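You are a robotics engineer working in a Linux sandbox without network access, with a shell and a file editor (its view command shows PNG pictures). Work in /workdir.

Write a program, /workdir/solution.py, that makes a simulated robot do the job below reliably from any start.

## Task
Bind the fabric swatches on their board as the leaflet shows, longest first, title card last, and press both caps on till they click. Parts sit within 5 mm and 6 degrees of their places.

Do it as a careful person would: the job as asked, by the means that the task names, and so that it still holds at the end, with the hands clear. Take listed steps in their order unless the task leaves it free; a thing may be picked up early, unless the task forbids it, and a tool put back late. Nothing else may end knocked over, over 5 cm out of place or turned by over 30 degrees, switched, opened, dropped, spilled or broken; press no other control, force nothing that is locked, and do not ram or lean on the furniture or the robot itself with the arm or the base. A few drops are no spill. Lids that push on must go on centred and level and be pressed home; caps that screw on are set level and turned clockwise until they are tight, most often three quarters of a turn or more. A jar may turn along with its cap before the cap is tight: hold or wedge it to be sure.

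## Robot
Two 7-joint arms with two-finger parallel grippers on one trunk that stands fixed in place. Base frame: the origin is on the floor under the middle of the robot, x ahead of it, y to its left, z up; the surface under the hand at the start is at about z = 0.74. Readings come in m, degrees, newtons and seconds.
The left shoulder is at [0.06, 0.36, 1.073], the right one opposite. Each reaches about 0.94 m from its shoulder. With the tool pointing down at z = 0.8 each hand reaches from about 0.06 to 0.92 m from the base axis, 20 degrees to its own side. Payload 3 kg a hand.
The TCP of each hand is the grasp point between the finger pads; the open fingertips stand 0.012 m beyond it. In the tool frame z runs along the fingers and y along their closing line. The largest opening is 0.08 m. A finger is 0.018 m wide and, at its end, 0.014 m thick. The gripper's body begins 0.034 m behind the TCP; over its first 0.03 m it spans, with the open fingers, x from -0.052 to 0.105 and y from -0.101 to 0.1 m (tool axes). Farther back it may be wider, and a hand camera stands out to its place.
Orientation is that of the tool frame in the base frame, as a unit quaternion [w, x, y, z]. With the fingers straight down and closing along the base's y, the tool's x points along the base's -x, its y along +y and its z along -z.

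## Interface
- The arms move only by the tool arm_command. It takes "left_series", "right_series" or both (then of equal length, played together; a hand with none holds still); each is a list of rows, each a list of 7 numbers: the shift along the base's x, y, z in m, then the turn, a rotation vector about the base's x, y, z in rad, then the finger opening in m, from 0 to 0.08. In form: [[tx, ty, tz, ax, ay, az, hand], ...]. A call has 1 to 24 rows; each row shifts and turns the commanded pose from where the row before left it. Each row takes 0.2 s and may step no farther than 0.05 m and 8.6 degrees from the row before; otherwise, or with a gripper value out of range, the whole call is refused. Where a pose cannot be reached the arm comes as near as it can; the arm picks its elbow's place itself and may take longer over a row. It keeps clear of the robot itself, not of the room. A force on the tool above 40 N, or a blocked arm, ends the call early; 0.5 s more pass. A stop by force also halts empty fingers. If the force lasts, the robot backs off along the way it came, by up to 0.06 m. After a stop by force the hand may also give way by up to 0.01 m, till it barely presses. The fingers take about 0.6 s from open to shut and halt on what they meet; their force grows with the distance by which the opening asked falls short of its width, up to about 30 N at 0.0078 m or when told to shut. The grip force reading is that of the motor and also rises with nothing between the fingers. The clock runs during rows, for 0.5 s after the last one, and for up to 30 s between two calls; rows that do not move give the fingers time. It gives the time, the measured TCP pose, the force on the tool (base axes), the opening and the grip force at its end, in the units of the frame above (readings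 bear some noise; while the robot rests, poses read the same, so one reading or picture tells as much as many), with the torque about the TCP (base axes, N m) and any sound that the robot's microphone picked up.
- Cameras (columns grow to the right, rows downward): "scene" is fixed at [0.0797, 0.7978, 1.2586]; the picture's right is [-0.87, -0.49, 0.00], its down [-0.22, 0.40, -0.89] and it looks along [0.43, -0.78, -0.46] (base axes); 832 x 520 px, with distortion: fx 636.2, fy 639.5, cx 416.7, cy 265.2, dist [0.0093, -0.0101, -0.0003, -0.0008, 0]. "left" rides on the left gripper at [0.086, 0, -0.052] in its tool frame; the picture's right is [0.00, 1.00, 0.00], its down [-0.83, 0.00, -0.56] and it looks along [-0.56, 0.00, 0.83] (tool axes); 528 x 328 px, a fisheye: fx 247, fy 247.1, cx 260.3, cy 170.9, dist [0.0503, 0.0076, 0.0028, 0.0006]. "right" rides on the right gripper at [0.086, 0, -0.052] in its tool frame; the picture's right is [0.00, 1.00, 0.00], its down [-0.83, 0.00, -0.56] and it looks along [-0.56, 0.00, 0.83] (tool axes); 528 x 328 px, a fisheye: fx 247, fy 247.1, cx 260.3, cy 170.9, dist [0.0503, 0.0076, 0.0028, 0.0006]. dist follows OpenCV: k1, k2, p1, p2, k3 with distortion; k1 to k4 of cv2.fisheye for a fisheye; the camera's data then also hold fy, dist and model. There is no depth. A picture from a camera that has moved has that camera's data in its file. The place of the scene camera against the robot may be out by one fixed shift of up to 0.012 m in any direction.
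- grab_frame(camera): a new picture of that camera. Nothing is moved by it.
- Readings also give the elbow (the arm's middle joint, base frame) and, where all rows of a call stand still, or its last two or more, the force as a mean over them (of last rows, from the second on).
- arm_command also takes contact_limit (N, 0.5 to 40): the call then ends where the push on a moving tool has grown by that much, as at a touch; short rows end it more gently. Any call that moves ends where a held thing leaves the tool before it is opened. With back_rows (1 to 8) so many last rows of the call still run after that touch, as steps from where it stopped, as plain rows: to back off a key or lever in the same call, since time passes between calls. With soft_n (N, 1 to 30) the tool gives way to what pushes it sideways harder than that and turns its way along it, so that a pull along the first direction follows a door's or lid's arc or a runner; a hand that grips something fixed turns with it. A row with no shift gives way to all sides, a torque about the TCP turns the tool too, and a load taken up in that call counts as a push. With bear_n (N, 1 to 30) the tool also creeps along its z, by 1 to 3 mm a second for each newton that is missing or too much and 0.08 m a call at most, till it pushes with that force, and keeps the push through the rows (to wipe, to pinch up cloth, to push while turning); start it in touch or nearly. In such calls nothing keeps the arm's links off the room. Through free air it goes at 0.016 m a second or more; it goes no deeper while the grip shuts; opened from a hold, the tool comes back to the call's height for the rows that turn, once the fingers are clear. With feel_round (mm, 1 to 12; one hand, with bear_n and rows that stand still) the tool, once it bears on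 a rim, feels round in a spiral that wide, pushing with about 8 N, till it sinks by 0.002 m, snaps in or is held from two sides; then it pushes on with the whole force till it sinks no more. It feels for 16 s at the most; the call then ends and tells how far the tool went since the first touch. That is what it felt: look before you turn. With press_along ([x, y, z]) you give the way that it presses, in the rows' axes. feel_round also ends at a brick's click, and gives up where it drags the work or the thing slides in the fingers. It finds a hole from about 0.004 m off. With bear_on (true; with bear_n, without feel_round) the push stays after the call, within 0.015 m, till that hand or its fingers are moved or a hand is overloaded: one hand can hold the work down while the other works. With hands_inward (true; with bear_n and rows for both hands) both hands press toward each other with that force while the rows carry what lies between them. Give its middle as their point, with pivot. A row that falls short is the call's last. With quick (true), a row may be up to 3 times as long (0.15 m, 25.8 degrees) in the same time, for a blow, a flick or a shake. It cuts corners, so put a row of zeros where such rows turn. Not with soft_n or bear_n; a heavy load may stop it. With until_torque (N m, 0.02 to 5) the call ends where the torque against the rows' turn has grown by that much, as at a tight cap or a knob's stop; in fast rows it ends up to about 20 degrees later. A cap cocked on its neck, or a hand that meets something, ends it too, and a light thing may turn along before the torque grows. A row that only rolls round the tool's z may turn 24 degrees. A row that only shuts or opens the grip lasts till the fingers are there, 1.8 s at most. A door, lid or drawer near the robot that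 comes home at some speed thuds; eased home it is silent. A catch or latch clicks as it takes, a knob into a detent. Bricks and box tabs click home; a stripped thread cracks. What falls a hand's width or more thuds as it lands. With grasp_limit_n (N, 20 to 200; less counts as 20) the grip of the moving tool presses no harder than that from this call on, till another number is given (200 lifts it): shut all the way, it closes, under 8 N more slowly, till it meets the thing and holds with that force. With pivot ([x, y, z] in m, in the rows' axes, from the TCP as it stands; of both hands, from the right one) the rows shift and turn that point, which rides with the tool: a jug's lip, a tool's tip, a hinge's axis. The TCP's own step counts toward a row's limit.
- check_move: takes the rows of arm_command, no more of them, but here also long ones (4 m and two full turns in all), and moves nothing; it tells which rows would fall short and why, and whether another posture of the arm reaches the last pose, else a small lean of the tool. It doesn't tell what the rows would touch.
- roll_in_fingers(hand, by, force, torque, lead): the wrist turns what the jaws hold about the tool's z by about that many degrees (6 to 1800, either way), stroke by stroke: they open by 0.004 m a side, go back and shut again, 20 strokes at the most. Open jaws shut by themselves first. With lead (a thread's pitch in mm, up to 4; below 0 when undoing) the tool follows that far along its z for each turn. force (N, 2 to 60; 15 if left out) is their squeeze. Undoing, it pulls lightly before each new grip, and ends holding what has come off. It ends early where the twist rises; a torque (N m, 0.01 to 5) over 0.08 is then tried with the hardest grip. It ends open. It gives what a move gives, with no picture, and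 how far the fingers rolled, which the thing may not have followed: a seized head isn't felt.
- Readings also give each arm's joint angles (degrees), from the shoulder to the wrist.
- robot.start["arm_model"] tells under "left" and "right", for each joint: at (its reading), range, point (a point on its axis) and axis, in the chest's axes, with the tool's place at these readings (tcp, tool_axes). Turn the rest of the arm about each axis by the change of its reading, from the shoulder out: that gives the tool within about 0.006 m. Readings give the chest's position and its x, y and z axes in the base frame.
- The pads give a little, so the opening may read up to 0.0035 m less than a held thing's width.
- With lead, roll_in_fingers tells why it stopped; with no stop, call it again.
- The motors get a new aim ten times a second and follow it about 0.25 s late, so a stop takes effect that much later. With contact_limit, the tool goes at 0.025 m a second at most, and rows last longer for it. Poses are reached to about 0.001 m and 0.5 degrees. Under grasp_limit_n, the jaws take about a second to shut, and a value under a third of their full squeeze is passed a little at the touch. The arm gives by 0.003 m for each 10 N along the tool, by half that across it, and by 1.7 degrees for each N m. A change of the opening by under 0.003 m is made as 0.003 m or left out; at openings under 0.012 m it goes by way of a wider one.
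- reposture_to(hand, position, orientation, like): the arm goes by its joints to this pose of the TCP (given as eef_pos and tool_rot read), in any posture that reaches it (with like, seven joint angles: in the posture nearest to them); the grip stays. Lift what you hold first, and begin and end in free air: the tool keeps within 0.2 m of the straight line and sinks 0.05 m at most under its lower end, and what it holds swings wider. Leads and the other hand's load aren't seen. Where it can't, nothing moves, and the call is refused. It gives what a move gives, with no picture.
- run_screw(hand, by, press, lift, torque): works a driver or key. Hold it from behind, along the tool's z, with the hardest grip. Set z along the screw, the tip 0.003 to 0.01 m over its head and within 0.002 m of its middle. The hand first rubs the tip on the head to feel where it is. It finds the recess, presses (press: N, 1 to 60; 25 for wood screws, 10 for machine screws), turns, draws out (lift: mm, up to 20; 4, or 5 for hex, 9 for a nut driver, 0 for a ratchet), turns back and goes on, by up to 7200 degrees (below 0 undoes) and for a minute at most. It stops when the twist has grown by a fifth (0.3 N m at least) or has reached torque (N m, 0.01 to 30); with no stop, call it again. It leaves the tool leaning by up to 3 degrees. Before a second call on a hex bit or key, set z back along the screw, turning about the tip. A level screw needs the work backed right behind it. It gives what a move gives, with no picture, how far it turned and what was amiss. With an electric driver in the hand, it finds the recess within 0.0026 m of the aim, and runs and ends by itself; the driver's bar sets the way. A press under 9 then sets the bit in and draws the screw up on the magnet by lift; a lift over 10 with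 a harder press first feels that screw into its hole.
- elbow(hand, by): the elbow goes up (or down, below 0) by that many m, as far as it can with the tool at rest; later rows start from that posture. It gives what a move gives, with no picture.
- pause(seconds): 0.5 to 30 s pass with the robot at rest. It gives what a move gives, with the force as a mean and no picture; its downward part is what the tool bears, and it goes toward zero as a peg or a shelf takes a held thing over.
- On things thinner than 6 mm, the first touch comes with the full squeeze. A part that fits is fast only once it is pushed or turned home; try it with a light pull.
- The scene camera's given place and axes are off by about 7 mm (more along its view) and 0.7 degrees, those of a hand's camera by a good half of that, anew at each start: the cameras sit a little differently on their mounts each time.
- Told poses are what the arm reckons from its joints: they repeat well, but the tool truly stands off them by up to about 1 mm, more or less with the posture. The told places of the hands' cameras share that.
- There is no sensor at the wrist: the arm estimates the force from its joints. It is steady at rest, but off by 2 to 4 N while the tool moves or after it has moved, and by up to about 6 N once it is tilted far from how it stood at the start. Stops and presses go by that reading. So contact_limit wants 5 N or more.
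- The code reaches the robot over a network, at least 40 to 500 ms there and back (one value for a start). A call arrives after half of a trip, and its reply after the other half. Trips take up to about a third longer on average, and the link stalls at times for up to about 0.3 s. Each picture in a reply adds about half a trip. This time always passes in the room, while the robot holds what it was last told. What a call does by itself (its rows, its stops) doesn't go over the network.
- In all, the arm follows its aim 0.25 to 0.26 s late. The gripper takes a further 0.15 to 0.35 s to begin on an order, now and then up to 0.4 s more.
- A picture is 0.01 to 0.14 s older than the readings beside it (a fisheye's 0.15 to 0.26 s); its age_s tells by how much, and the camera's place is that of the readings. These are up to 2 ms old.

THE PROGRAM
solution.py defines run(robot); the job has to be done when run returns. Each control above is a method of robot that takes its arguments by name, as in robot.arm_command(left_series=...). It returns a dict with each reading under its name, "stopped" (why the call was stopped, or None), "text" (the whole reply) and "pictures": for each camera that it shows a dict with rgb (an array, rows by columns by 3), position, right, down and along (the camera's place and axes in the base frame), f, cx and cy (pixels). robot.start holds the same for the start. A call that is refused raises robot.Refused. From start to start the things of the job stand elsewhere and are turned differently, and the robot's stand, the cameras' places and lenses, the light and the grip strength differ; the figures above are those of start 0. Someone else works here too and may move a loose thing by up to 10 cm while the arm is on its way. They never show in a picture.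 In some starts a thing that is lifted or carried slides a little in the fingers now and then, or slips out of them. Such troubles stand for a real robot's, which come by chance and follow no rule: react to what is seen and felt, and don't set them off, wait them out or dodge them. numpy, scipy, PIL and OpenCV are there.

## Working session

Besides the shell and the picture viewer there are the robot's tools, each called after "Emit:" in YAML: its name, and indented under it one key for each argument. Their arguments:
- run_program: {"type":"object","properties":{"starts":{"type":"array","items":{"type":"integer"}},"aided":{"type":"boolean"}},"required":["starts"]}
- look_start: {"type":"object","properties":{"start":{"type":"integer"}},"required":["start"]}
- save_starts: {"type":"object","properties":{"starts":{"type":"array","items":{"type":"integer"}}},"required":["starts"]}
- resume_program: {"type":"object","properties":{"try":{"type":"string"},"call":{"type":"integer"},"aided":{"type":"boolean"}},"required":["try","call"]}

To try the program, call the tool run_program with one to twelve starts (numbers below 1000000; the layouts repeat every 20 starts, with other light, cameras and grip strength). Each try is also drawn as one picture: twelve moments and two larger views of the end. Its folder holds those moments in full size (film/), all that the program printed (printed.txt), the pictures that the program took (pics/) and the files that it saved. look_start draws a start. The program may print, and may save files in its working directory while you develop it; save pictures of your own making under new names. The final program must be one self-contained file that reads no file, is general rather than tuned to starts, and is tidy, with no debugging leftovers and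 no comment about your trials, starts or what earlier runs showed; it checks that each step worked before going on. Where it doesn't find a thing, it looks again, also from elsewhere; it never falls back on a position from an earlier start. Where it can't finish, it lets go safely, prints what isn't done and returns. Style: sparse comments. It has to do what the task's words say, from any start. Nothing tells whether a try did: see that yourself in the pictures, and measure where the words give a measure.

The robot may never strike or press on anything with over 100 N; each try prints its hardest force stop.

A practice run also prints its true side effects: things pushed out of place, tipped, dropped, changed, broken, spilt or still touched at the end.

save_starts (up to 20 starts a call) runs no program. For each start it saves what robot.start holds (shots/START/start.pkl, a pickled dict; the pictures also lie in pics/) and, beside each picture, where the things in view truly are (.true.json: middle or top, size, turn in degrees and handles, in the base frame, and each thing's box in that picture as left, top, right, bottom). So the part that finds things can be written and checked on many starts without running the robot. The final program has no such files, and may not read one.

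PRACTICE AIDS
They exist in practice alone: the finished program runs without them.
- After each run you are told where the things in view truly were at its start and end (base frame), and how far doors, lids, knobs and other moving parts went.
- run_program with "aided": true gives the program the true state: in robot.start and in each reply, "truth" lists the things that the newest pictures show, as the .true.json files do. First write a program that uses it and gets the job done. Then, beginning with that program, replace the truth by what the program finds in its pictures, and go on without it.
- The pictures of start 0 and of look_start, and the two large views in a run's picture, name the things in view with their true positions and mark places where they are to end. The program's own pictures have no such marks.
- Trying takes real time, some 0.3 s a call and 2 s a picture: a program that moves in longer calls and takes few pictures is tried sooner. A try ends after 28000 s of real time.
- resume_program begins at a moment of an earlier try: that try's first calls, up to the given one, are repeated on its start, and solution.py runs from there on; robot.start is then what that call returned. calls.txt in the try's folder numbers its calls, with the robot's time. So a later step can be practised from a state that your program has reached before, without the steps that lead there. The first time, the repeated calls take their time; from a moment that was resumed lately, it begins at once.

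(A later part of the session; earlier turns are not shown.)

```bash
cd /workdir/dev; cat p7_job.py | sed -n 1,420p
```

```text
# ---------------------------------------------------------------- the job

TRIES = 32
GAP = 1.1 * MM
BITE = 3.4 * MM
DETOUR = 12.0
TIP_OVER = 103


class Stuck(Exception):
    pass


class Job:
    def __init__(self, robot):
        self.hands = [Hand(robot, "left"), Hand(robot, "right")]
        self.scene = Scene()
        self.setbacks, self.dead_ends, self.chance = 0, [], np.random.default_rng(0)

    def make_room(self, hand):
        for other in self.hands:
            if other is not hand:
                other.park()
        if hand.wound_up and not hand.held:
            hand.park(straighten=True)

    def cheapest(self, options, judge):
        """Cost and outcome of the best option; after setbacks the costs are blurred, so that other ways get their turn."""
        blur, best = 0.6 * np.clip(self.setbacks - 1, 0, 4), (np.inf, None)
        for cost, option in sorted(((cost + blur * self.chance.random(), rest) for cost, *rest in options), key=lambda o: o[0]):
            if cost >= best[0]:
                break
            extra, outcome = judge(*option)
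            if cost + extra < best[0]:
                best = cost + extra, outcome
        return best

    # ------------------------------------------------------------ looking

    def overview(self, hand, x, y, z=0.93):
        hand.travel([x, y, z], posture(180, 0))
        return hand.look()

    def calibrate(self, hand, views, attempt):
        """Looks at one card from several sides to learn how the camera sits on the hand."""
        cards = [card for view in views for card in cards_on_rests(view)]
        if not cards:
            return False
        card = min(cards, key=lambda card: apart(card.place, [0.65, (0.25, 0.1, 0.4)[attempt] * hand.side]))
        for yaw, lean, back, z in ((180, 0, -0.03, 0.0), (90, 10, 0.03, 0.0), (10, 20, 0.06, 0.03), (10, 20, 0.0, 0.0)):
            yaw *= hand.side
            tcp = at_height(card.place, CARRY + z - 0.01) - back * turn(yaw)[:, 0] - [0.03 * (lean == 10), 0, 0]
            hand.travel([min(tcp[0], 0.74), *tcp[1:]], posture(yaw, lean))
            views.append(hand.look())
        for _ in range(2):
            hand.camera.sightings = group_sightings(views)
            miss = hand.camera.calibrate()
        sides = [np.ptp([hand.winding(view.axes) for view, _, _ in group]) for group in hand.camera.sightings]
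        return miss < 1.5 * MM and max(sides, default=0) > 80

    def survey(self):
        scene, views, sightings = self.scene, [], []
        for hand in self.hands:
            if views:
                self.make_room(hand)
            for attempt in range(3):
                own = [self.overview(hand, x, y * hand.side) for x, y in ((0.46, 0.1), (0.46, 0.34), (0.64, 0.32), (0.63, 0.08))]
                for view in own:
                    hand.camera.learn_cast(view)
                if self.calibrate(hand, own, attempt):
                    break
            views += own
        more = [(hand, x, y * hand.side) for hand in self.hands[::-1]
                for x, y in ((0.42, 0.03), (0.54, 0.18), (0.5, 0.44), (0.7, 0.42), (0.72, 0.2), (0.56, 0.0))]
        fresh = list(views)
        while True:
            for view in fresh:
                sightings += cards_on_rests(view)
                board = find_board(view, 0)
                if board and (not board.stands_like(scene.board) or board.grain < 1.3 * scene.board.grain):
                    scene.board = board
            ranked = rank_cards(sightings)
            if ranked and scene.board:
                break
            if not more:
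                raise Stuck("the board was not found" if ranked else "not all of the cards were found")
            hand, x, y = more.pop(0)
            self.make_room(hand)
            fresh = [self.overview(hand, x, y, 0.9)]
            views += fresh
        scene.lay_out(*ranked)
        for view in views:
            scene.note_caps(view)
        scene.leaflet = max([scene.leaflet] + [cap.place[0] + CAP_R + 12 * MM for cap in scene.caps])
        for hand in self.hands:
            hand.leaflet = scene.leaflet

    def look_at(self, point, height=CARRY - 5 * MM, slant=0.0, hand=None):
        """A picture from above the point, by the nearer hand or by the given one, which then keeps its posture."""
        if hand:
            postures = [hand.axes]
        else:
            hand = self.hands[int(point[1] < 0)]
            postures = [posture(heading(point - hand.shoulder) + 10 * hand.side, lean) for lean in (20, 12, 4, -4, -12)]
        self.make_room(hand)
        poses = [hand.drawn_in(*hand.lookout(point, axes, height, slant)) for axes in postures]
        hand.travel(*max(poses, key=lambda pose: min(hand.slack(pose), 0.04)))
        return hand.look()

    def views_around(self, near, hand=None):
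        """Pictures from above a place, then from all round it and, with empty hands, from all over the table."""
        spots = [near + step for step in np.vstack([[0, 0, 0], 0.09 * circle(5)])]
        if not hand:
            spots += sorted(lattice([0.43, 0.61, 0.79], [-0.42, -0.25, -0.08, 0.09, 0.26, 0.43]), key=lambda spot: apart(spot, near))
        for spot in spots:
            yield self.look_at(np.array([np.clip(spot[0], 0.42, self.scene.leaflet - 0.04), spot[1], ON_REST]), 0.89, hand=hand)

    def seek_board(self, hand):
        """Looks for the board with the loaded hand; failing that, puts the load down and searches the table."""
        scene, old = self.scene, self.scene.board
        for searcher in (hand, None):
            for view in self.views_around(old.place, searcher):
                scene.note_board(view.without(hand.load.corners()) if hand.held else view)
                if scene.board is not old:
                    return
            self.put_down(hand)
        raise Stuck("the board was not found again")

    # ------------------------------------------------------------ making room for a good hold

    def put_down(self, hand):
        """Lays what the hand holds on an open spot of the table; a face-down card is stood on end there to tip over."""
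        if not hand.held:
            return
        held, around = hand.held, self.scene.obstacles()
        lean = np.clip(lean_of(held.axes.T), -26, 47)
        tipping = held.face_down and lean > 37
        aim = self.scene.board.yaw + 180 * tipping

        def judge(spot, yaw):
            axes = posture(yaw, lean)
            lying = held.carried_by(spot, axes)
            if tipping:
                axes = posture(yaw, lean - TIP_OVER)
                spot = lying.skin().mean(0) - (held.length / 2 - 0.015) * turn(yaw)[:, 0]
            depth = TABLE - held.carried_by(spot, axes).corners()[:, 2].min()
            tcp = spot + (max(depth, landing((spot, axes), (0, 0), NOTHING)) + 1.5 * MM) * UP
            cost = strain(hand.slack((tcp, axes), (at_height(tcp, tcp[2] + 0.08), axes)))
            if cost == np.inf or lying.corners()[:, 0].min() < OPEN_TABLE[0, 0] - 0.05:
                return np.inf, None
            cost += abs(wrap(lying.yaw - aim)) / 60 * isinstance(held, Card) + 6 * ramp(-lying.gaps(around).min(), -0.04, 0)
            return cost + 6 * (landing((tcp, axes), (0, held.width + 0.025), around) > 0), (tcp, axes)

        spots = lattice(*(np.arange(low, high, 0.02) for low, high in OPEN_TABLE.T), [TABLE])
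        spots = spots[cKDTree(around[:, :2]).query(spots[:, :2])[0] > 0.045]
        options = [(apart(spot, hand.tcp) / 0.3 + apart(spot, MID_TABLE) / 0.3 + abs(yaw - hand.winding(hand.axes)) / 400, spot, yaw)
                   for spot in spots for yaw in hand.side * np.arange(-30, 270, 20)]
        _, pose = self.cheapest(options, judge)
        if pose and hand.travel(pose[0] + 0.08 * UP, pose[1]):
            hand.lower(*pose)
        elif hand.held:
            hand.lower(at_height(hand.tcp, TABLE + 0.018), hand.axes)
        tipping = tipping and hand.held
        hand.set_grip(held.width + 0.012)
        if tipping:
            hand.move(hand.tcp - 0.04 * hand.axes[:, 2] + 0.04 * UP, step=0.01, contact_limit=9)
        hand.rise()

    def plan_shove(self, thing):
        """The hand, its pose and its step, and whether the thing is drawn by its top rather than pushed by its edge."""
        scene, skin = self.scene, thing.skin()
        around, fixed = scene.obstacles(but=[thing]), scene.obstacles(but=scene.caps)
        self.dead_ends.append(skin.mean(0))
        low_side = 0.4 * skin.mean(0) + 0.6 * skin[skin[:, 2] < skin[:, 2].min() + 2 * MM].mean(0)
        propped = thing.corners()[:, 2].min() > TABLE + 3 * MM

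        def judge(hand, axes, step, drawn):
            way = step / np.linalg.norm(step)
            rim = skin[skin @ way < (skin @ way).min() + 3 * MM]
            tcp = low_side if drawn else rim.mean(0) - (0.017 + 0.005 * abs(way @ axes[:, 1])) * way
            cost = strain(hand.slack(*[(at_height(tcp + share * step, z), axes) for share in (0, 1) for z in (ON_REST, CARRY)]))
            if cost == np.inf:
                return cost, None
            lowest = GAP + max(landing((tcp + share * step, axes), (0, 0.008), fixed if share else around)
                               for share in np.linspace(0, 1, 7))
            if drawn:
                lift = landing((tcp, axes), (0, 0), skin)
                return (cost if lift > lowest else np.inf), (hand, tcp + lift * UP, axes, step, drawn)
            bite = np.percentile(rim[:, 2], 60) - (tcp[2] + lowest - finger_depth(axes))
            return (cost if bite > 2.5 * MM else np.inf), (hand, tcp + lowest * UP, axes, step + 0.008 * way, drawn)

        options = []
        for cost, step in scene.ways_out(thing, self.dead_ends):
            yaw, askew = heading(step), abs(np.sin(np.radians(2 * (heading(step) - thing.yaw))))
            options += [(cost + extra + abs(lean) / 15 - hand.side * thing.place[1], hand, posture(yaw + flip, lean), step, drawn)
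                        for hand in self.hands for flip in range(0, 360, 90) for lean in (0, 18, -18, 36)
                        for drawn, extra in ((False, 3 * askew + flip % 180 / 90), (True, 2 + 8 * propped))]
        return self.cheapest(options, judge)[1]

    def shove(self, thing):
        """Slides a thing that the fingers can't get round toward the open; returns where it should be then."""
        plan = self.plan_shove(thing)
        if not plan:
            return thing.place
        hand, tcp, axes, step, drawn = plan
        self.make_room(hand)
        hand.grip = 0.0
        if hand.travel(at_height(tcp, max(CARRY, tcp[2] + 0.02)), axes) and hand.move(tcp + 0.015 * UP, contact_limit=9):
            if drawn:
                hand.move(tcp - 0.008 * UP, step=2 * MM, contact_limit=6)
                hand.move(hand.tcp + step, step=5 * MM, bear_n=6)
            elif hand.lower(tcp, axes):
                hand.move(hand.tcp + step, step=7 * MM, contact_limit=9)
        near = thing.place + (hand.tcp - tcp) * [1, 1, 0]
        hand.rise()
        hand.set_grip(0.07)
        return near

    # ------------------------------------------------------------ cards

    def seek_card(self, near):
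        scene = self.scene
        for view in self.views_around(near):
            if scene.note_card_home(view):
                return
            scene.note_board(view)
            if scene.note_cards(view):
                scene.note_cards(self.look_at(scene.card.points([-0.01, 0, 0])))
                return
        raise Stuck(f"card {scene.bound + 1} was not found again")

    def board_poses(self, held):
        """Where the hand looks at the posts, hovers over them and lets go of the held card."""
        scene, lens = self.scene, (LENS - held.place) @ held.axes
        back = max(0.032, MARGIN + 0.008 + (MARGIN - lens[0]) * 0.04 / lens[2])
        spots = [[-back, 0, POST_TOP + THICK + 0.02], [0, 0, POST_TOP + THICK + 3 * MM], [0, 0, stack_top(scene.bound + 1) + MM]]
        look, hover, low = (held.tool_pose(scene.board.points(spot), turn(scene.board.yaw)) for spot in spots)
        return look, hover, low

    def threading(self, hand, held, around):
        """The cost of threading the card with that hold, and the height at which the hand has to let go."""
        look, hover, low = self.board_poses(held)
        angles = sight_angles(look, np.vstack([self.scene.board.tips, held.carried_by(*look).points(HOLES)]))
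        cost = strain(hand.slack(look, hover, low))
        if cost == np.inf or held.face_down or angles.min() < 3 or angles.max() > 56:
            return np.inf, None
        z = low[0][2] + max(0, landing(low, (WIDTH - 6 * MM, 0.069), around) + MM)
        return (cost + max(0, z - low[0][2] - 8 * MM) / (5 * MM), z) if z < hover[0][2] - 7.5 * MM else (np.inf, None)

    def plan_card(self):
        """The hand, the hold and the opening for the next card; a hold that doesn't suit the board is the last choice."""
        card, around = self.scene.card, self.scene.obstacles()

        def judge(hand, hold, back, opening, margin):
            tcp, axes = card.points([-back, 0, 2 * MM]), card.axes @ hold
            cost = strain(hand.slack((tcp, axes), (at_height(tcp, CARRY), axes)))
            lift = max(0, landing((tcp, axes), (WIDTH - 2 * MM, opening + 2 * margin), around) + GAP) if cost < np.inf else 1
            if finger_depth(hold) - 2 * MM - lift * card.axes[2, 2] < BITE:
                return np.inf, None
            held = card.held_by(tcp + lift * UP, axes)
            cost += lift / (1.5 * MM) * (1 + abs(back + MARGIN - card.length / 2) / 0.05)
            return cost + min(self.threading(hand, held, around)[0], DETOUR), (hand, held, opening)

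        def awkwardness(flip, lean, back):
            if not card.face_down:
                return abs(lean - 20) / 30 + abs(back - 35 * MM) / 0.03 + 1.5 * (back < 0.02) + flip / 90
            ahead = card.length - MARGIN - back if flip else MARGIN + back
            return (47 - lean) / 5 + abs(ahead - 0.075) / 0.015

        leans = (47, 41) if card.face_down else (20, 27, 34, 41, 12, 4, -4, -12)
        backs = [back for back in np.array([35, 29, 42, 49, 58, 68, 82, 100, 15, 0]) * MM if back < card.length - 0.021]
        openings = [(0, 0.072, 5 * MM), (0.5, 0.067, 4 * MM), (1.3, 0.063, 3 * MM), (3.5, 0.062, MM)]
        options = [(awkwardness(flip, lean, back) + tight + 0.5 - hand.side * card.place[1], hand, posture(flip, lean), back, *opening)
                   for hand in self.hands for flip in (0, 180) for lean in leans for back in backs for tight, *opening in openings]
        return self.cheapest(options, judge)[1]

    def pick_card(self, hand, held, opening):
        """Takes the next card by its edges, unless it lies otherwise than was planned for."""
        scene = self.scene
        self.make_room(hand)
        hand.grip = opening
        planned = scene.card
        tcp, axes = held.tool_pose(planned.place, planned.axes)
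        if not hand.travel(at_height(tcp, max(CARRY - 0.01, tcp[2] + 0.04)), axes):
            return False
        for last in (False, True):
            view = hand.look()
            scene.note_caps(view)
            if not scene.note_cards(view) and view.sees(scene.card.points(HOLES)).all():
                self.seek_card(planned.place)
                return False
            card = scene.card
            if not card.lies_like(planned):
                return False
            tcp, axes = held.tool_pose(card.place, card.axes)
            tcp[2] += max(0, landing((tcp, axes), (opening, opening), NOTHING) + GAP)
            if not (hand.lower(tcp, axes) if last else hand.move(tcp + 0.028 * UP, axes, contact_limit=9)):
                break
        else:
            if hand.grasp(card, 20):
                hand.rise()
                return True
        hand.rise()
        self.seek_card(planned.place)
        return False

    def regard_card(self, hand):
        """A new picture, by which the hold on the card is updated; also tells whether the card sat still."""
        view = hand.look()
        if not hand.held:
            return view, False
        last = hand.load
        best = fit_card(view, last, level=False)
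        if best.support < 0.75:
            for pitch in (0, -8, 8, -18, 18, -30, 30):
                for slide in lattice([0, -4 * MM, 4 * MM, -9 * MM, 9 * MM], [0], [0, -4 * MM]):
                    swing = spin(last.axes[:, 1] * np.radians(pitch))
                    guess = last.moved(hand.tcp + swing @ (last.points(slide) - hand.tcp), swing @ last.axes)
                    best = max(best, fit_card(view, guess, level=False), key=lambda card: card.support)
                if best.support > 0.85:
                    break
        best = best if best.support > 0.55 else last
        hand.held = best.held_by(*hand.pose)
        return view.without(best.corners(1.5 * MM)), np.linalg.norm(best.place - last.place) < 0.9 * MM

    def thread_card(self, hand):
        """Lowers the held card over the posts and lets go; it stays in the hand if that can't be done."""
        scene = self.scene
        self.regard_card(hand)
        for _ in range(6):
            if not hand.held or self.threading(hand, hand.held, scene.obstacles())[0] == np.inf:
                return
            hand.travel(*self.board_poses(hand.held)[0])
            view, _ = self.regard_card(hand)
            if not self.board_is_there(hand, view):
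                continue
            for _ in range(3):
                tcp, axes = self.board_poses(hand.held)[1]
                there = hand.move(tcp + 3 * MM * UP, axes) and hand.held and hand.settle(tcp, axes)
                view, steady = self.regard_card(hand)
                if steady or not there or not hand.held:
                    break
            z = self.threading(hand, hand.held, scene.obstacles())[1] if there and steady else None
            if not z or rim_match(view, scene.board, scene.bound) < -0.2:
                continue
            touched = not hand.move(at_height(hand.tcp, z), step=5 * MM, contact_limit=7)
            view, _ = self.regard_card(hand)
            if hand.held and hand.load.place[2] < POST_TOP + 1.5 * MM and rim_match(view, scene.board, scene.bound) > -0.2:
                if touched:
                    hand.move(hand.tcp + MM * UP)
                hand.set_grip(0.068)
            hand.rise(tcp[2] + 0.01)

    def board_is_there(self, hand, view):
        """Whether the loaded hand's picture shows the board where it was expected; it is sought if it doesn't show."""
        old = self.scene.board
        if not hand.held or self.scene.note_board(view):
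            return bool(hand.held)
        if self.scene.board is old:
            self.seek_board(hand)
        return False

    def bind_card(self):
        scene, index, misses = self.scene, self.scene.bound, 0
        self.dead_ends = []
        for self.setbacks in range(TRIES):
            plan = self.plan_card() if misses < 4 else None
            misses += 1
            if not plan:
                misses = 0
                self.seek_card(self.shove(scene.card) if self.setbacks else scene.card.place)
            elif self.pick_card(*plan):
                hand, misses = plan[0], 0
                self.thread_card(hand)
                self.put_down(hand)
                hand.grip, near = 0.068, hand.released.place
                views = (self.look_at(scene.board.place, CARRY - 0.01, slant, hand) for slant in (15, -10))
                if apart(near, scene.board.place) > 0.05 or not any(scene.note_card_home(view) for view in views):
                    self.seek_card(near)
            if scene.bound > index:
                return
        raise Stuck(f"card {index + 1} could not be put on the posts")

    # ------------------------------------------------------------ caps

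    def seek_caps(self, near):
        scene, views = self.scene, self.views_around(near)
        while len(scene.caps) < 2 - scene.capped and (view := next(views, None)):
            scene.note_caps(view)
        if not scene.caps:
            raise Stuck("a cap was not found")

    def examine_cap(self, cap):
        """Looks at a cap from three places to see where and how it lies; None if it isn't there."""
        scene, hand = self.scene, self.hands[int(cap.place[1] < 0)]
        views = [self.look_at(cap.place)]
        for aside in (1, -1):
            views.append(self.look_at(cap.place + hand.axes @ [0.02, 0.055 * aside, 0] * [1, 1, 0], hand=hand))
        scene.note_caps(views[0])
        cap = min(scene.caps, key=lambda other: apart(other.place, cap.place), default=None)
        if cap is None or not all(view.sees(cap.place) for view in views):
            return None
        scene.caps.remove(cap)
        cap = best_cap(views, fit_cap(views, cap).place)
        if cap.support < 0.5:
            return None
        scene.caps.append(cap)
        return cap

    def capping(self, hand, lean):
        """The cost and the tool axes of the best way to put a cap on the next post at that lean."""
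        scene = self.scene
        around, tip = scene.obstacles(posts=[1 - scene.capped]), scene.board.tips[scene.capped]

        def judge(axes):
            tcp = at_height(tip, CAP_HOME - CAP_H / 2 + finger_depth(axes) + 1.6 * MM)
            cost = strain(hand.slack((tcp, axes), self.post_lookouts(hand, axes)[0]))
            return (cost + sum(penalty * (landing((tcp, axes), (0.014, opening), around) > 0)
                               for opening, penalty in ((0.025, 20), (0.034, 2))) if cost < np.inf else cost), axes
```

```bash
cd /workdir/dev; cat p7_job.py | sed -n 420,600p; cat p4_brass.py
```

```text
        bearing = heading(tip - hand.shoulder)
        cost, axes = self.cheapest([(abs(roll - 30) / 300, posture(bearing + roll * hand.side, lean)) for roll in range(-30, 300, 10)], judge)
        return (cost, axes) if cost < 20 else (np.inf, None)

    def post_lookouts(self, hand, axes):
        """Poses from which a hand that holds a cap sees both posts from one side, the better one first."""
        tcp, _ = hand.lookout(self.scene.board.place, axes, CARRY - 5 * MM, 22 - lean_of(axes))
        return sorted(((tcp + aside * axes[:, 1] * [1, 1, 0], axes) for aside in (0.04, -0.04)), key=lambda pose: -min(hand.slack(pose), 0.04))

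    def plan_cap(self, cap):
        """The hand, its pose and its opening for the cap; an overturned one is taken so that leaning the hand rights it."""
        around, dome = self.scene.obstacles(but=[cap]), cap.axes[:, 2]

        def judge(hand, axes, opening):
            tcp = cap.place + (finger_depth(axes) - CAP_H / 2 + 1.6 * MM) * UP
            cost = strain(hand.slack((tcp, axes), (at_height(tcp, CARRY), axes)))
            lift = max(0, landing((tcp, axes), (0.015, opening + 4 * MM), around) + GAP) if cost < np.inf else 1
            return (cost + lift / MM, (hand, tcp + lift * UP - cap.place, axes, opening)) if lift < 4.5 * MM else (np.inf, None)

        ways = []
        for hand in self.hands:
            if dome[2] > 0.9:
                for lean in (5, 14, 23, 32, -5, -14):
                    cost = abs(lean - 5) / 25 + min(self.capping(hand, lean)[0], DETOUR)
                    ways += [(cost, hand, yaw, lean) for yaw in range(0, 360, 10)]
            elif dome[2] < -0.9:
                ways += [(0, hand, yaw, 40) for yaw in range(0, 360, 10)]
            else:
                for lean in (-26, -18, -10, 5, 18, 31, 39, 47):
                    costs = (lean + 26) / 10, DETOUR, (47 - lean) / 10, DETOUR
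                    ways += [(cost, hand, heading(dome) + 90 * i, lean) for i, cost in enumerate(costs)]
        return self.cheapest([(cost + tight + 0.5 - hand.side * cap.place[1]
                               + abs(hand.side * (hand.winding(posture(yaw, 0)) - heading(cap.place - hand.shoulder)) - 30) / 300,
                               hand, posture(yaw, lean), opening)
                              for cost, hand, yaw, lean in ways for tight, opening in ((0, 0.034), (1, 0.024))], judge)[1]

    def pick_cap(self, cap, hand, offset, axes, opening):
        """Takes the cap, unless it has been moved."""
        self.make_room(hand)
        hand.grip = opening
        if not hand.travel(*hand.drawn_in(*hand.lookout(cap.place, axes, CARRY, 8))):
            return False
        views = [hand.look()]
        seen = fit_cap(views, cap)
        if seen.support < 0.45:
            return False
        tcp = seen.place + offset
        if not (hand.move(at_height(tcp, hand.tcp[2]), axes) and hand.move(tcp + 0.025 * UP, contact_limit=9)):
            return False
        views.append(hand.look())
        seen = fit_cap(views, seen)
        if seen.support < 0.45:
            return False
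        base = TABLE + CAP_H / 2 if seen.place[2] < TABLE + CAP_H / 2 + 2.5 * MM else seen.place[2]
        if hand.lower(at_height(seen.place, base) + offset, axes) and hand.grasp(seen, 25):
            # The fingers have centred the cap sideways; its apparent height is set so that this picture agrees lengthwise.
            view = hand.look()
            gripped = fit_cap([view], seen)
            ray, ahead = gripped.place - view.place, turn(hand.winding(axes))[:, 0]
            shift = np.clip((seen.place - gripped.place) @ ahead, -1.5 * MM, 1.5 * MM)
            hand.held = gripped.moved(gripped.place + ray * shift / min(ray @ ahead, -0.05)).held_by(*hand.pose)
            self.scene.caps.remove(cap)
        hand.rise()
        return hand.grip == 0

    def regard_cap(self, hand):
        """A new picture, by which the hold on the cap is updated; also tells whether the cap sat still."""
        view = hand.look()
        if not hand.held:
            return view, False
        last = hand.load
        best = max((fit_cap([view], last.moved(last.place - sunk * MM * UP)) for sunk in (0, 3, 6)), key=lambda cap: cap.support)
        place = view.hit(view.project(best.place), last.place[2])
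        sight = (last.place - view.place) / np.linalg.norm(last.place - view.place)
        if best.support < 0.35 or np.linalg.norm(np.cross(place - last.place, sight)) < 1.1 * MM:
            return view, True
        away = (last.place - view.place) * [1, 1, 0]
        outward = (place - last.place) @ away / (away @ away)
        if outward * np.linalg.norm(away) < -1.3 * MM:
            place = place - outward * away + outward * (view.place[2] - last.place[2]) * UP
        hand.held = last.moved(place).held_by(*hand.pose)
        return view, False

    def set_cap(self, hand):
        """Sets the held cap on the next post, presses it till it clicks and lets go; tells whether it is on."""
        scene, lean, misses = self.scene, lean_of(hand.axes), 0
        guesses = np.vstack([[0, 0, 0], 2 * MM * circle(6)[[0, 3, 1, 4, 2, 5]]])
        for attempt in range(10):
            axes = self.capping(hand, lean)[1]
            if not hand.held or axes is None or misses == len(guesses):
                break
            hand.travel(*hand.drawn_in(*self.post_lookouts(hand, axes)[(attempt - misses) // 2 % 2]))
            view, _ = self.regard_cap(hand)
            if not self.board_is_there(hand, view):
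                continue
            aim = scene.board.tips[scene.capped] + (CAP_H / 2 + 3 * MM) * UP + turn(hand.winding(axes)) @ guesses[misses]
            for _ in range(3):
                tcp = aim - axes @ hand.held.place
                there = hand.move(tcp + 3 * MM * UP, axes) and hand.held and hand.settle(tcp, axes)
                view, steady = self.regard_cap(hand)
                if steady or not there or not hand.held:
                    break
            if not there or not steady or rim_match(view, scene.board, scene.bound) < -0.2:
                continue
            hand.heard = ""
            hand.move(hand.tcp + (CAP_HOME + 4 * MM - aim[2]) * UP, step=3 * MM, contact_limit=7)
            if hand.held and hand.load.place[2] < CAP_HOME + 6.5 * MM:
                return self.press_cap(hand)
            misses += 1
        return False

    def press_cap(self, hand):
        scene = self.scene
        for force in (14, 22, 30):
            hand.move(hand.tcp - 0.014 * UP, step=3 * MM, contact_limit=force)
            clicked = "snap" in hand.heard or "click" in hand.heard
            if clicked or not hand.stopped or not hand.held:
                break
        hand.set_grip(0.025)
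        post = scene.board.tips[scene.capped]
        view = self.look_at(post, slant=15, hand=hand)
        covered = shows_cap(view, post[None])[0] and not find_board(view, scene.bound, scene.capped)
        if covered and not clicked:
            print("A cap sits on its post and was pressed hard, but no click was heard.")
        return clicked or covered

    def fit_cap_on(self):
        scene = self.scene
        near, misses, self.dead_ends = scene.board.place, 0, []
        for self.setbacks in range(TRIES):
            if self.setbacks:
                scene.note_board(self.look_at(scene.board.place, 0.86))
            self.seek_caps(near)
            choice = sorted(scene.caps, key=lambda cap: apart(cap.place, scene.board.place))
            cap = self.examine_cap(choice[self.setbacks // 8 % len(choice)])
            if not cap:
                continue
            plan = self.plan_cap(cap) if misses < 3 else None
            misses += 1
            if not plan:
                near, misses = self.shove(cap), 0
                scene.caps.remove(cap)
            elif self.pick_cap(cap, *plan):
                hand, misses = plan[0], 0
                if cap.tilt < 20 and self.set_cap(hand):
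                    scene.capped += 1
                    return
                self.put_down(hand)
                near = hand.released.place
        raise Stuck("a cap could not be put on its post")

    def finish(self, refusal):
        """Lays down what is still held and takes both hands out of the way."""
        for hand in sorted(self.hands, key=lambda hand: hand.held is None):
            try:
                self.put_down(hand)
                hand.park()
            except refusal as reason:
                print(f"The {hand.name} hand could not be parked: {reason}")


def run(robot):
    job = Job(robot)
    try:
        job.survey()
        while job.scene.bound < len(LENGTHS):
            job.bind_card()
        while job.scene.capped < 2:
            job.fit_cap_on()
        print("Done: all cards are bound and both caps are on.")
    except (Stuck, robot.Refused) as trouble:
        print(f"Not done: {trouble}; {job.scene.bound} of 8 cards and {job.scene.capped} of 2 caps are on.")
    finally:
        job.finish(robot.Refused)
# ---------------------------------------------------------------- posts and caps

def post_outline(view, tip, floor):
    """Points on the outline of a post that shows down to floor, and their level normals."""
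    depths, radii = np.array([0, 3 * MM, POST_TOP - floor]), np.array([1.3 * MM, POST_R, POST_R])
    away = tip - view.place
    bearing, distance = np.arctan2(away[1], away[0]), np.hypot(away[0], away[1])
    angles = bearing + np.arange(24) * np.pi / 12
    support = (distance * np.cos(angles - bearing)[:, None] + radii) / (depths - away[2])
    depth, radius = (column[np.argmax(support, 1)] for column in (depths, radii))
    if distance > 1.5 * POST_R:
        flank = np.linspace(depths[1], depths[2], 9)[1:-1]
        tangent = np.arccos(-POST_R / distance)
        angles = np.r_[angles, np.repeat([bearing + tangent, bearing - tangent], len(flank))]
        depth, radius = np.r_[depth, flank, flank], np.r_[radius, np.full(2 * len(flank), POST_R)]
    normals = np.stack([np.cos(angles), np.sin(angles), 0 * angles], 1)
    return tip + radius[:, None] * normals - np.outer(depth, UP), normals


def brass_edges(view, points, normals, half):
    """How far along their normals the points lie from where brass ends, and how clear that edge is."""
    grain = view.grain(points).mean()
    half = max(half, 2 * grain)
    offsets = np.linspace(-half, half, 21)
    probes = points[:, None] + offsets[:, None] * normals[:, None]
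    inner, outer = (view.colour(probes + s * 0.7 * grain * normals[:, None]) for s in (-1, 1))
    bright = np.maximum(inner, outer).max((1, 2))[:, None] + 15
    shift, strength = best_step((inner - outer) @ np.array([0.3, 0.5, -1.0]) / bright, offsets)
    return shift, ramp(strength, 0.01, 0.06) * view.sees(probes[:, ::10]).all(1)


def robust_step(normals, shift, weight, prior, grain):
    """The move that brings an outline onto its edges, and the misses that remain; its size may give a little."""
    jacobian, miss = np.column_stack([normals, np.ones(len(normals))]), shift
    for scale in np.geomspace(4 * grain, 0.5 * grain, 6):
        w = weight / np.sqrt(1 + (miss / scale) ** 2)
        x = np.linalg.lstsq(np.vstack([jacobian * w[:, None], np.diag([*prior, 1])]), np.r_[shift * w, 0, 0, 0, 0], rcond=None)[0]
        miss = shift - jacobian @ x
    return x[:3], miss


def fit_post(view, tip, floor):
    """A post's tip moved onto its outline, and how many points of the outline agree."""
    tip, grain = at_height(tip, POST_TOP), float(view.grain(tip))
    for half in (1.8, 1.2, 1.0):
        points, normals = post_outline(view, tip, floor)
        shift, weight = brass_edges(view, points, normals, half * MM)
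        behind = view.hit(view.project(points), floor)
        weight *= np.where(np.linalg.norm((behind - tip)[:, :2], axis=1) > HOLE_R + 0.6 * MM, 1, 0.25)
        move, miss = robust_step(normals, shift, weight, (0.05, 0.05, 1), grain)
        tip = tip + move
    return tip, float(np.sum(weight[abs(miss) < max(0.4 * MM, grain)]))


class Board:
    """Its frame lies midway between the posts, with x toward the end that they stand at."""

    def __init__(self, left, right, grain):
        self.tips = np.array([at_height(left, POST_TOP), at_height(right, POST_TOP)])
        self.place, self.yaw, self.grain = self.tips.mean(0), wrap(heading(left - right) - 90), grain

    def points(self, local):
        """Local x and y, with z as in the base frame."""
        return at_height(self.place, 0) + np.asarray(local) @ turn(self.yaw).T

    def stands_like(self, other):
        return other is not None and apart(self.place, other.place) < 0.012 and abs(wrap(self.yaw - other.yaw)) < 8

    def posts(self, floor):
        return [np.vstack([at_height(tip, z) + (POST_R + MM) * circle(8) for z in (floor, POST_TOP + MM)]) for tip in self.tips]

    def stack(self, count, margin=0.0):
        layers = [lattice([MARGIN - LENGTHS[i] - margin, MARGIN + margin], [-WIDTH / 2 - margin, WIDTH / 2 + margin],
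                          [BOARD_TOP, stack_top(i + 1)]) for i in range(count)]
        return [self.points(layer) for layer in layers]


def stack_top(count):
    return BOARD_TOP + count * THICK


def find_tips(view, floor):
    """Places where the picture shows a thin upright brass rod between floor and the posts' height."""
    yellow = view.yellowness()
    thin = cv2.morphologyEx(yellow, cv2.MORPH_TOPHAT, np.ones((21, 21), np.uint8))
    pixels = np.argwhere((thin > 0.22) & (yellow > 0.3) & (view.clear > 0))[:, ::-1]
    tips = view.hit(pixels.astype(float), POST_TOP - 2 * MM)
    tips = tips[(view.grain(tips) < 1.8 * MM) & (np.sum((tips - view.place) * view.frame[:, 2], 1) > 0)]
    if not len(tips):
        return []
    away = (tips - view.place) * [1, 1, 0]
    away /= np.linalg.norm(away, axis=1, keepdims=True) + 1e-9
    clear = POST_R + 1.2 * MM + view.grain(tips)[:, None]
    beside = np.cross(away, UP) * clear
    rod = tips - np.linspace(0, 0.8 * (POST_TOP - 2 * MM - floor), 7)[:, None, None] * UP
    core = view.pick(yellow, rod)
    contrast = core - np.maximum(view.pick(yellow, rod + beside), view.pick(yellow, rod - beside))
    end = core[0] - view.pick(yellow, tips + away * clear)
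    score = np.minimum(np.sort(contrast, 0)[:5].mean(0), end) + 0.1 * (contrast[0] + end)
    found = []
    for i in np.argsort(-score)[:600]:
        if score[i] > 0.2 and all(apart(tips[i], tip) > 5 * MM for tip, _ in found):
            found.append((tips[i], float(score[i])))
    fits = [(*fit_post(view, tip, floor), score) for tip, score in found[:12]]
    return [(tip, score) for tip, agree, score in fits if agree > 4]


def is_wood(colour):
    red, blue = np.moveaxis(chroma(colour), -1, 0)
    return (red > 0.1) & (red < 0.42) & (blue < -0.14) & (blue > -0.62)


def rim_match(view, board, count):
    """How well wood fills the board's rim and ends outside it, from -1 to 1."""
    def border(grow, z):
        xs = np.linspace(BOARD_END - BOARD_L + 12 * MM, BOARD_END - 12 * MM, 20)
        sides = lattice(xs, [-BOARD_W / 2 - grow, BOARD_W / 2 + grow], [z])
        ends = lattice([BOARD_END - BOARD_L - grow, BOARD_END + grow], np.linspace(-24, 24, 10) * MM, [z])
        return board.points(np.vstack([sides, ends]))

    view, shares = view.without(*board.stack(count, 2 * MM)), []
    for points, wood in ((border(-4 * MM, BOARD_TOP), True), (border(12 * MM, TABLE + 6 * MM), False)):
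        points = points[view.sees(points)]
        shares.append(np.sum(2.0 * (is_wood(view.colour(points)) == wood) - 1) / (len(points) + 4))
    return float(min(shares))


def shows_cap(view, posts):
    """Whether a cap shows on a post at each of the places."""
    probes = posts[:, None] * [1, 1, 0] + (CAP_HOME + 5 * MM) * UP + 5 * MM * circle(8)
    return np.median(view.pick(view.yellowness(), probes), 1) > 0.65


def find_board(view, count, capped=False, known=None):
    """The board with that many cards on it and perhaps a cap on its left post, or None; its known place needs less proof."""
    tips = find_tips(view, stack_top(count))
    best, most = None, 0.0
    for right, first in tips:
        grain, around = float(view.grain(right)), right + HOLE_GAP * circle(180)
        for left, second in [(left, first) for left in around[shows_cap(view, around)]] if capped else tips:
            board, score = Board(left, right, grain), min(first, second)
            if abs(apart(left, right) - HOLE_GAP) > MM + 2 * grain or (known and abs(wrap(board.yaw - known.yaw)) > 90):
                continue
            match = rim_match(view, board, count) + 0.6 * (score > 0.6 and board.stands_like(known))
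            if match > 0.3 and match * score > most:
                best, most = board, match * score
    return best


class Cap(Thing):
    """Its frame lies at its middle, with z toward the dome."""

    width = 2 * CAP_R
    shape = np.vstack([radius * circle(36) + height * UP for height, radius in CAP_PROFILE])

    def corners(self):
        return self.points(self.shape)

    def skin(self):
        return self.points(np.vstack([self.shape[::3], CAP_R * circle(12)]) * 1.1)


def frame_along(axis):
    return turn(heading(axis), elevation(axis) - 90)


def cap_outline(view, cap):
    """Evenly spaced points on the cap's outline, in the plane through its middle that faces the camera, and their normals."""
    reach, frame = np.linalg.norm(cap.place - view.place), frame_along(cap.place - view.place)
    q = (cap.corners() - view.place) @ frame
    hull = cv2.convexHull((q[:, :2] / q[:, 2:] * reach).astype(np.float32))[:, 0]
    hull = np.vstack([hull, hull[:1]])
    way = np.r_[0, np.cumsum(np.linalg.norm(np.diff(hull, axis=0), axis=1))]
    flat = np.stack([np.interp(np.linspace(0, way[-1], 40, endpoint=False), way, column) for column in hull.T], 1)
    along = np.roll(flat, -1, 0) - np.roll(flat, 1, 0)
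    normals = along[:, ::-1] * [1, -1] / np.linalg.norm(along, axis=1, keepdims=True)
    return cap.place + flat @ frame[:, :2].T, normals @ frame[:, :2].T


def fit_cap(views, cap):
    """The cap moved onto its outline; with one picture it keeps its height."""
    grain = np.mean([np.linalg.norm(view.place - cap.place) / view.focal[0] for view in views])
    for half in (3.0, 1.8, 1.2):
        outlines = [cap_outline(view, cap) for view in views]
        shift, weight = np.hstack([brass_edges(view, *outline, half * MM) for view, outline in zip(views, outlines)])
        normals = np.vstack([normals for _, normals in outlines])
        move, miss = robust_step(normals, shift, weight, (0.05, 0.05, 0.05 if len(views) > 1 else 50), grain)
        cap = cap.moved(cap.place + move)
    shown = sum(view.sees(points).sum() for view, (points, _) in zip(views, outlines))
    cap.support = float(np.sum(weight * np.exp(-0.5 * (miss / max(0.3 * MM, 0.6 * grain)) ** 2)) / max(shown, 25 * len(views)))
    return cap


def bore_darkness(view, cap):
    """How much darker the middle of the cap's upper end is than all around it."""
    probes = cap.place + CAP_H / 2 * UP + np.array([MM, 5 * MM])[:, None, None] * circle(12)
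    inner, outer = np.log(view.colour(probes)[..., 0] + 10)
    return float(np.percentile(outer, 20) - np.median(inner))


def best_cap(views, place, headings=36):
    """The cap near the place as it fits the pictures best: upright, on its head, on its side or on its dome's flank."""
    standing = fit_cap(views, Cap(place, turn(0)))
    domes = np.vstack([circle(headings), circle(headings // 2) - 1.38 * UP])
    lying = max((fit_cap(views, Cap(standing.place, frame_along(dome))) for dome in domes), key=lambda cap: cap.support)
    if lying.support > standing.support + 0.03:
        return lying
    if np.mean([bore_darkness(view, standing) for view in views]) > 0.1:
        standing.axes = frame_along(-UP)
    return standing


def brass_blobs(view):
    """Pixels at the middles of the brass things of about a cap's size."""
    step, height = MM, view.place[2] - TABLE
    grid = level_grid(view.place, min(0.3, 2 * height), min(0.32, 2 * height), step, TABLE + CAP_H)
    yellow = view.pick(view.yellowness(), grid)
    usable = cv2.erode((view.sees(grid) & (view.grain(grid) < 2.1 * MM)).astype(np.uint8), ring(6))
    around = ring(17).astype(np.float32)
    core = cv2.blur(np.minimum(yellow, 1.1), (11, 11))
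    score = cv2.GaussianBlur(core - cv2.filter2D(yellow, -1, around / around.sum()), (0, 0), 2) * usable * (core > 0.78)
    return [view.project(grid[at]) for at in peaks(score, 0.33, 15)[:8]]
```

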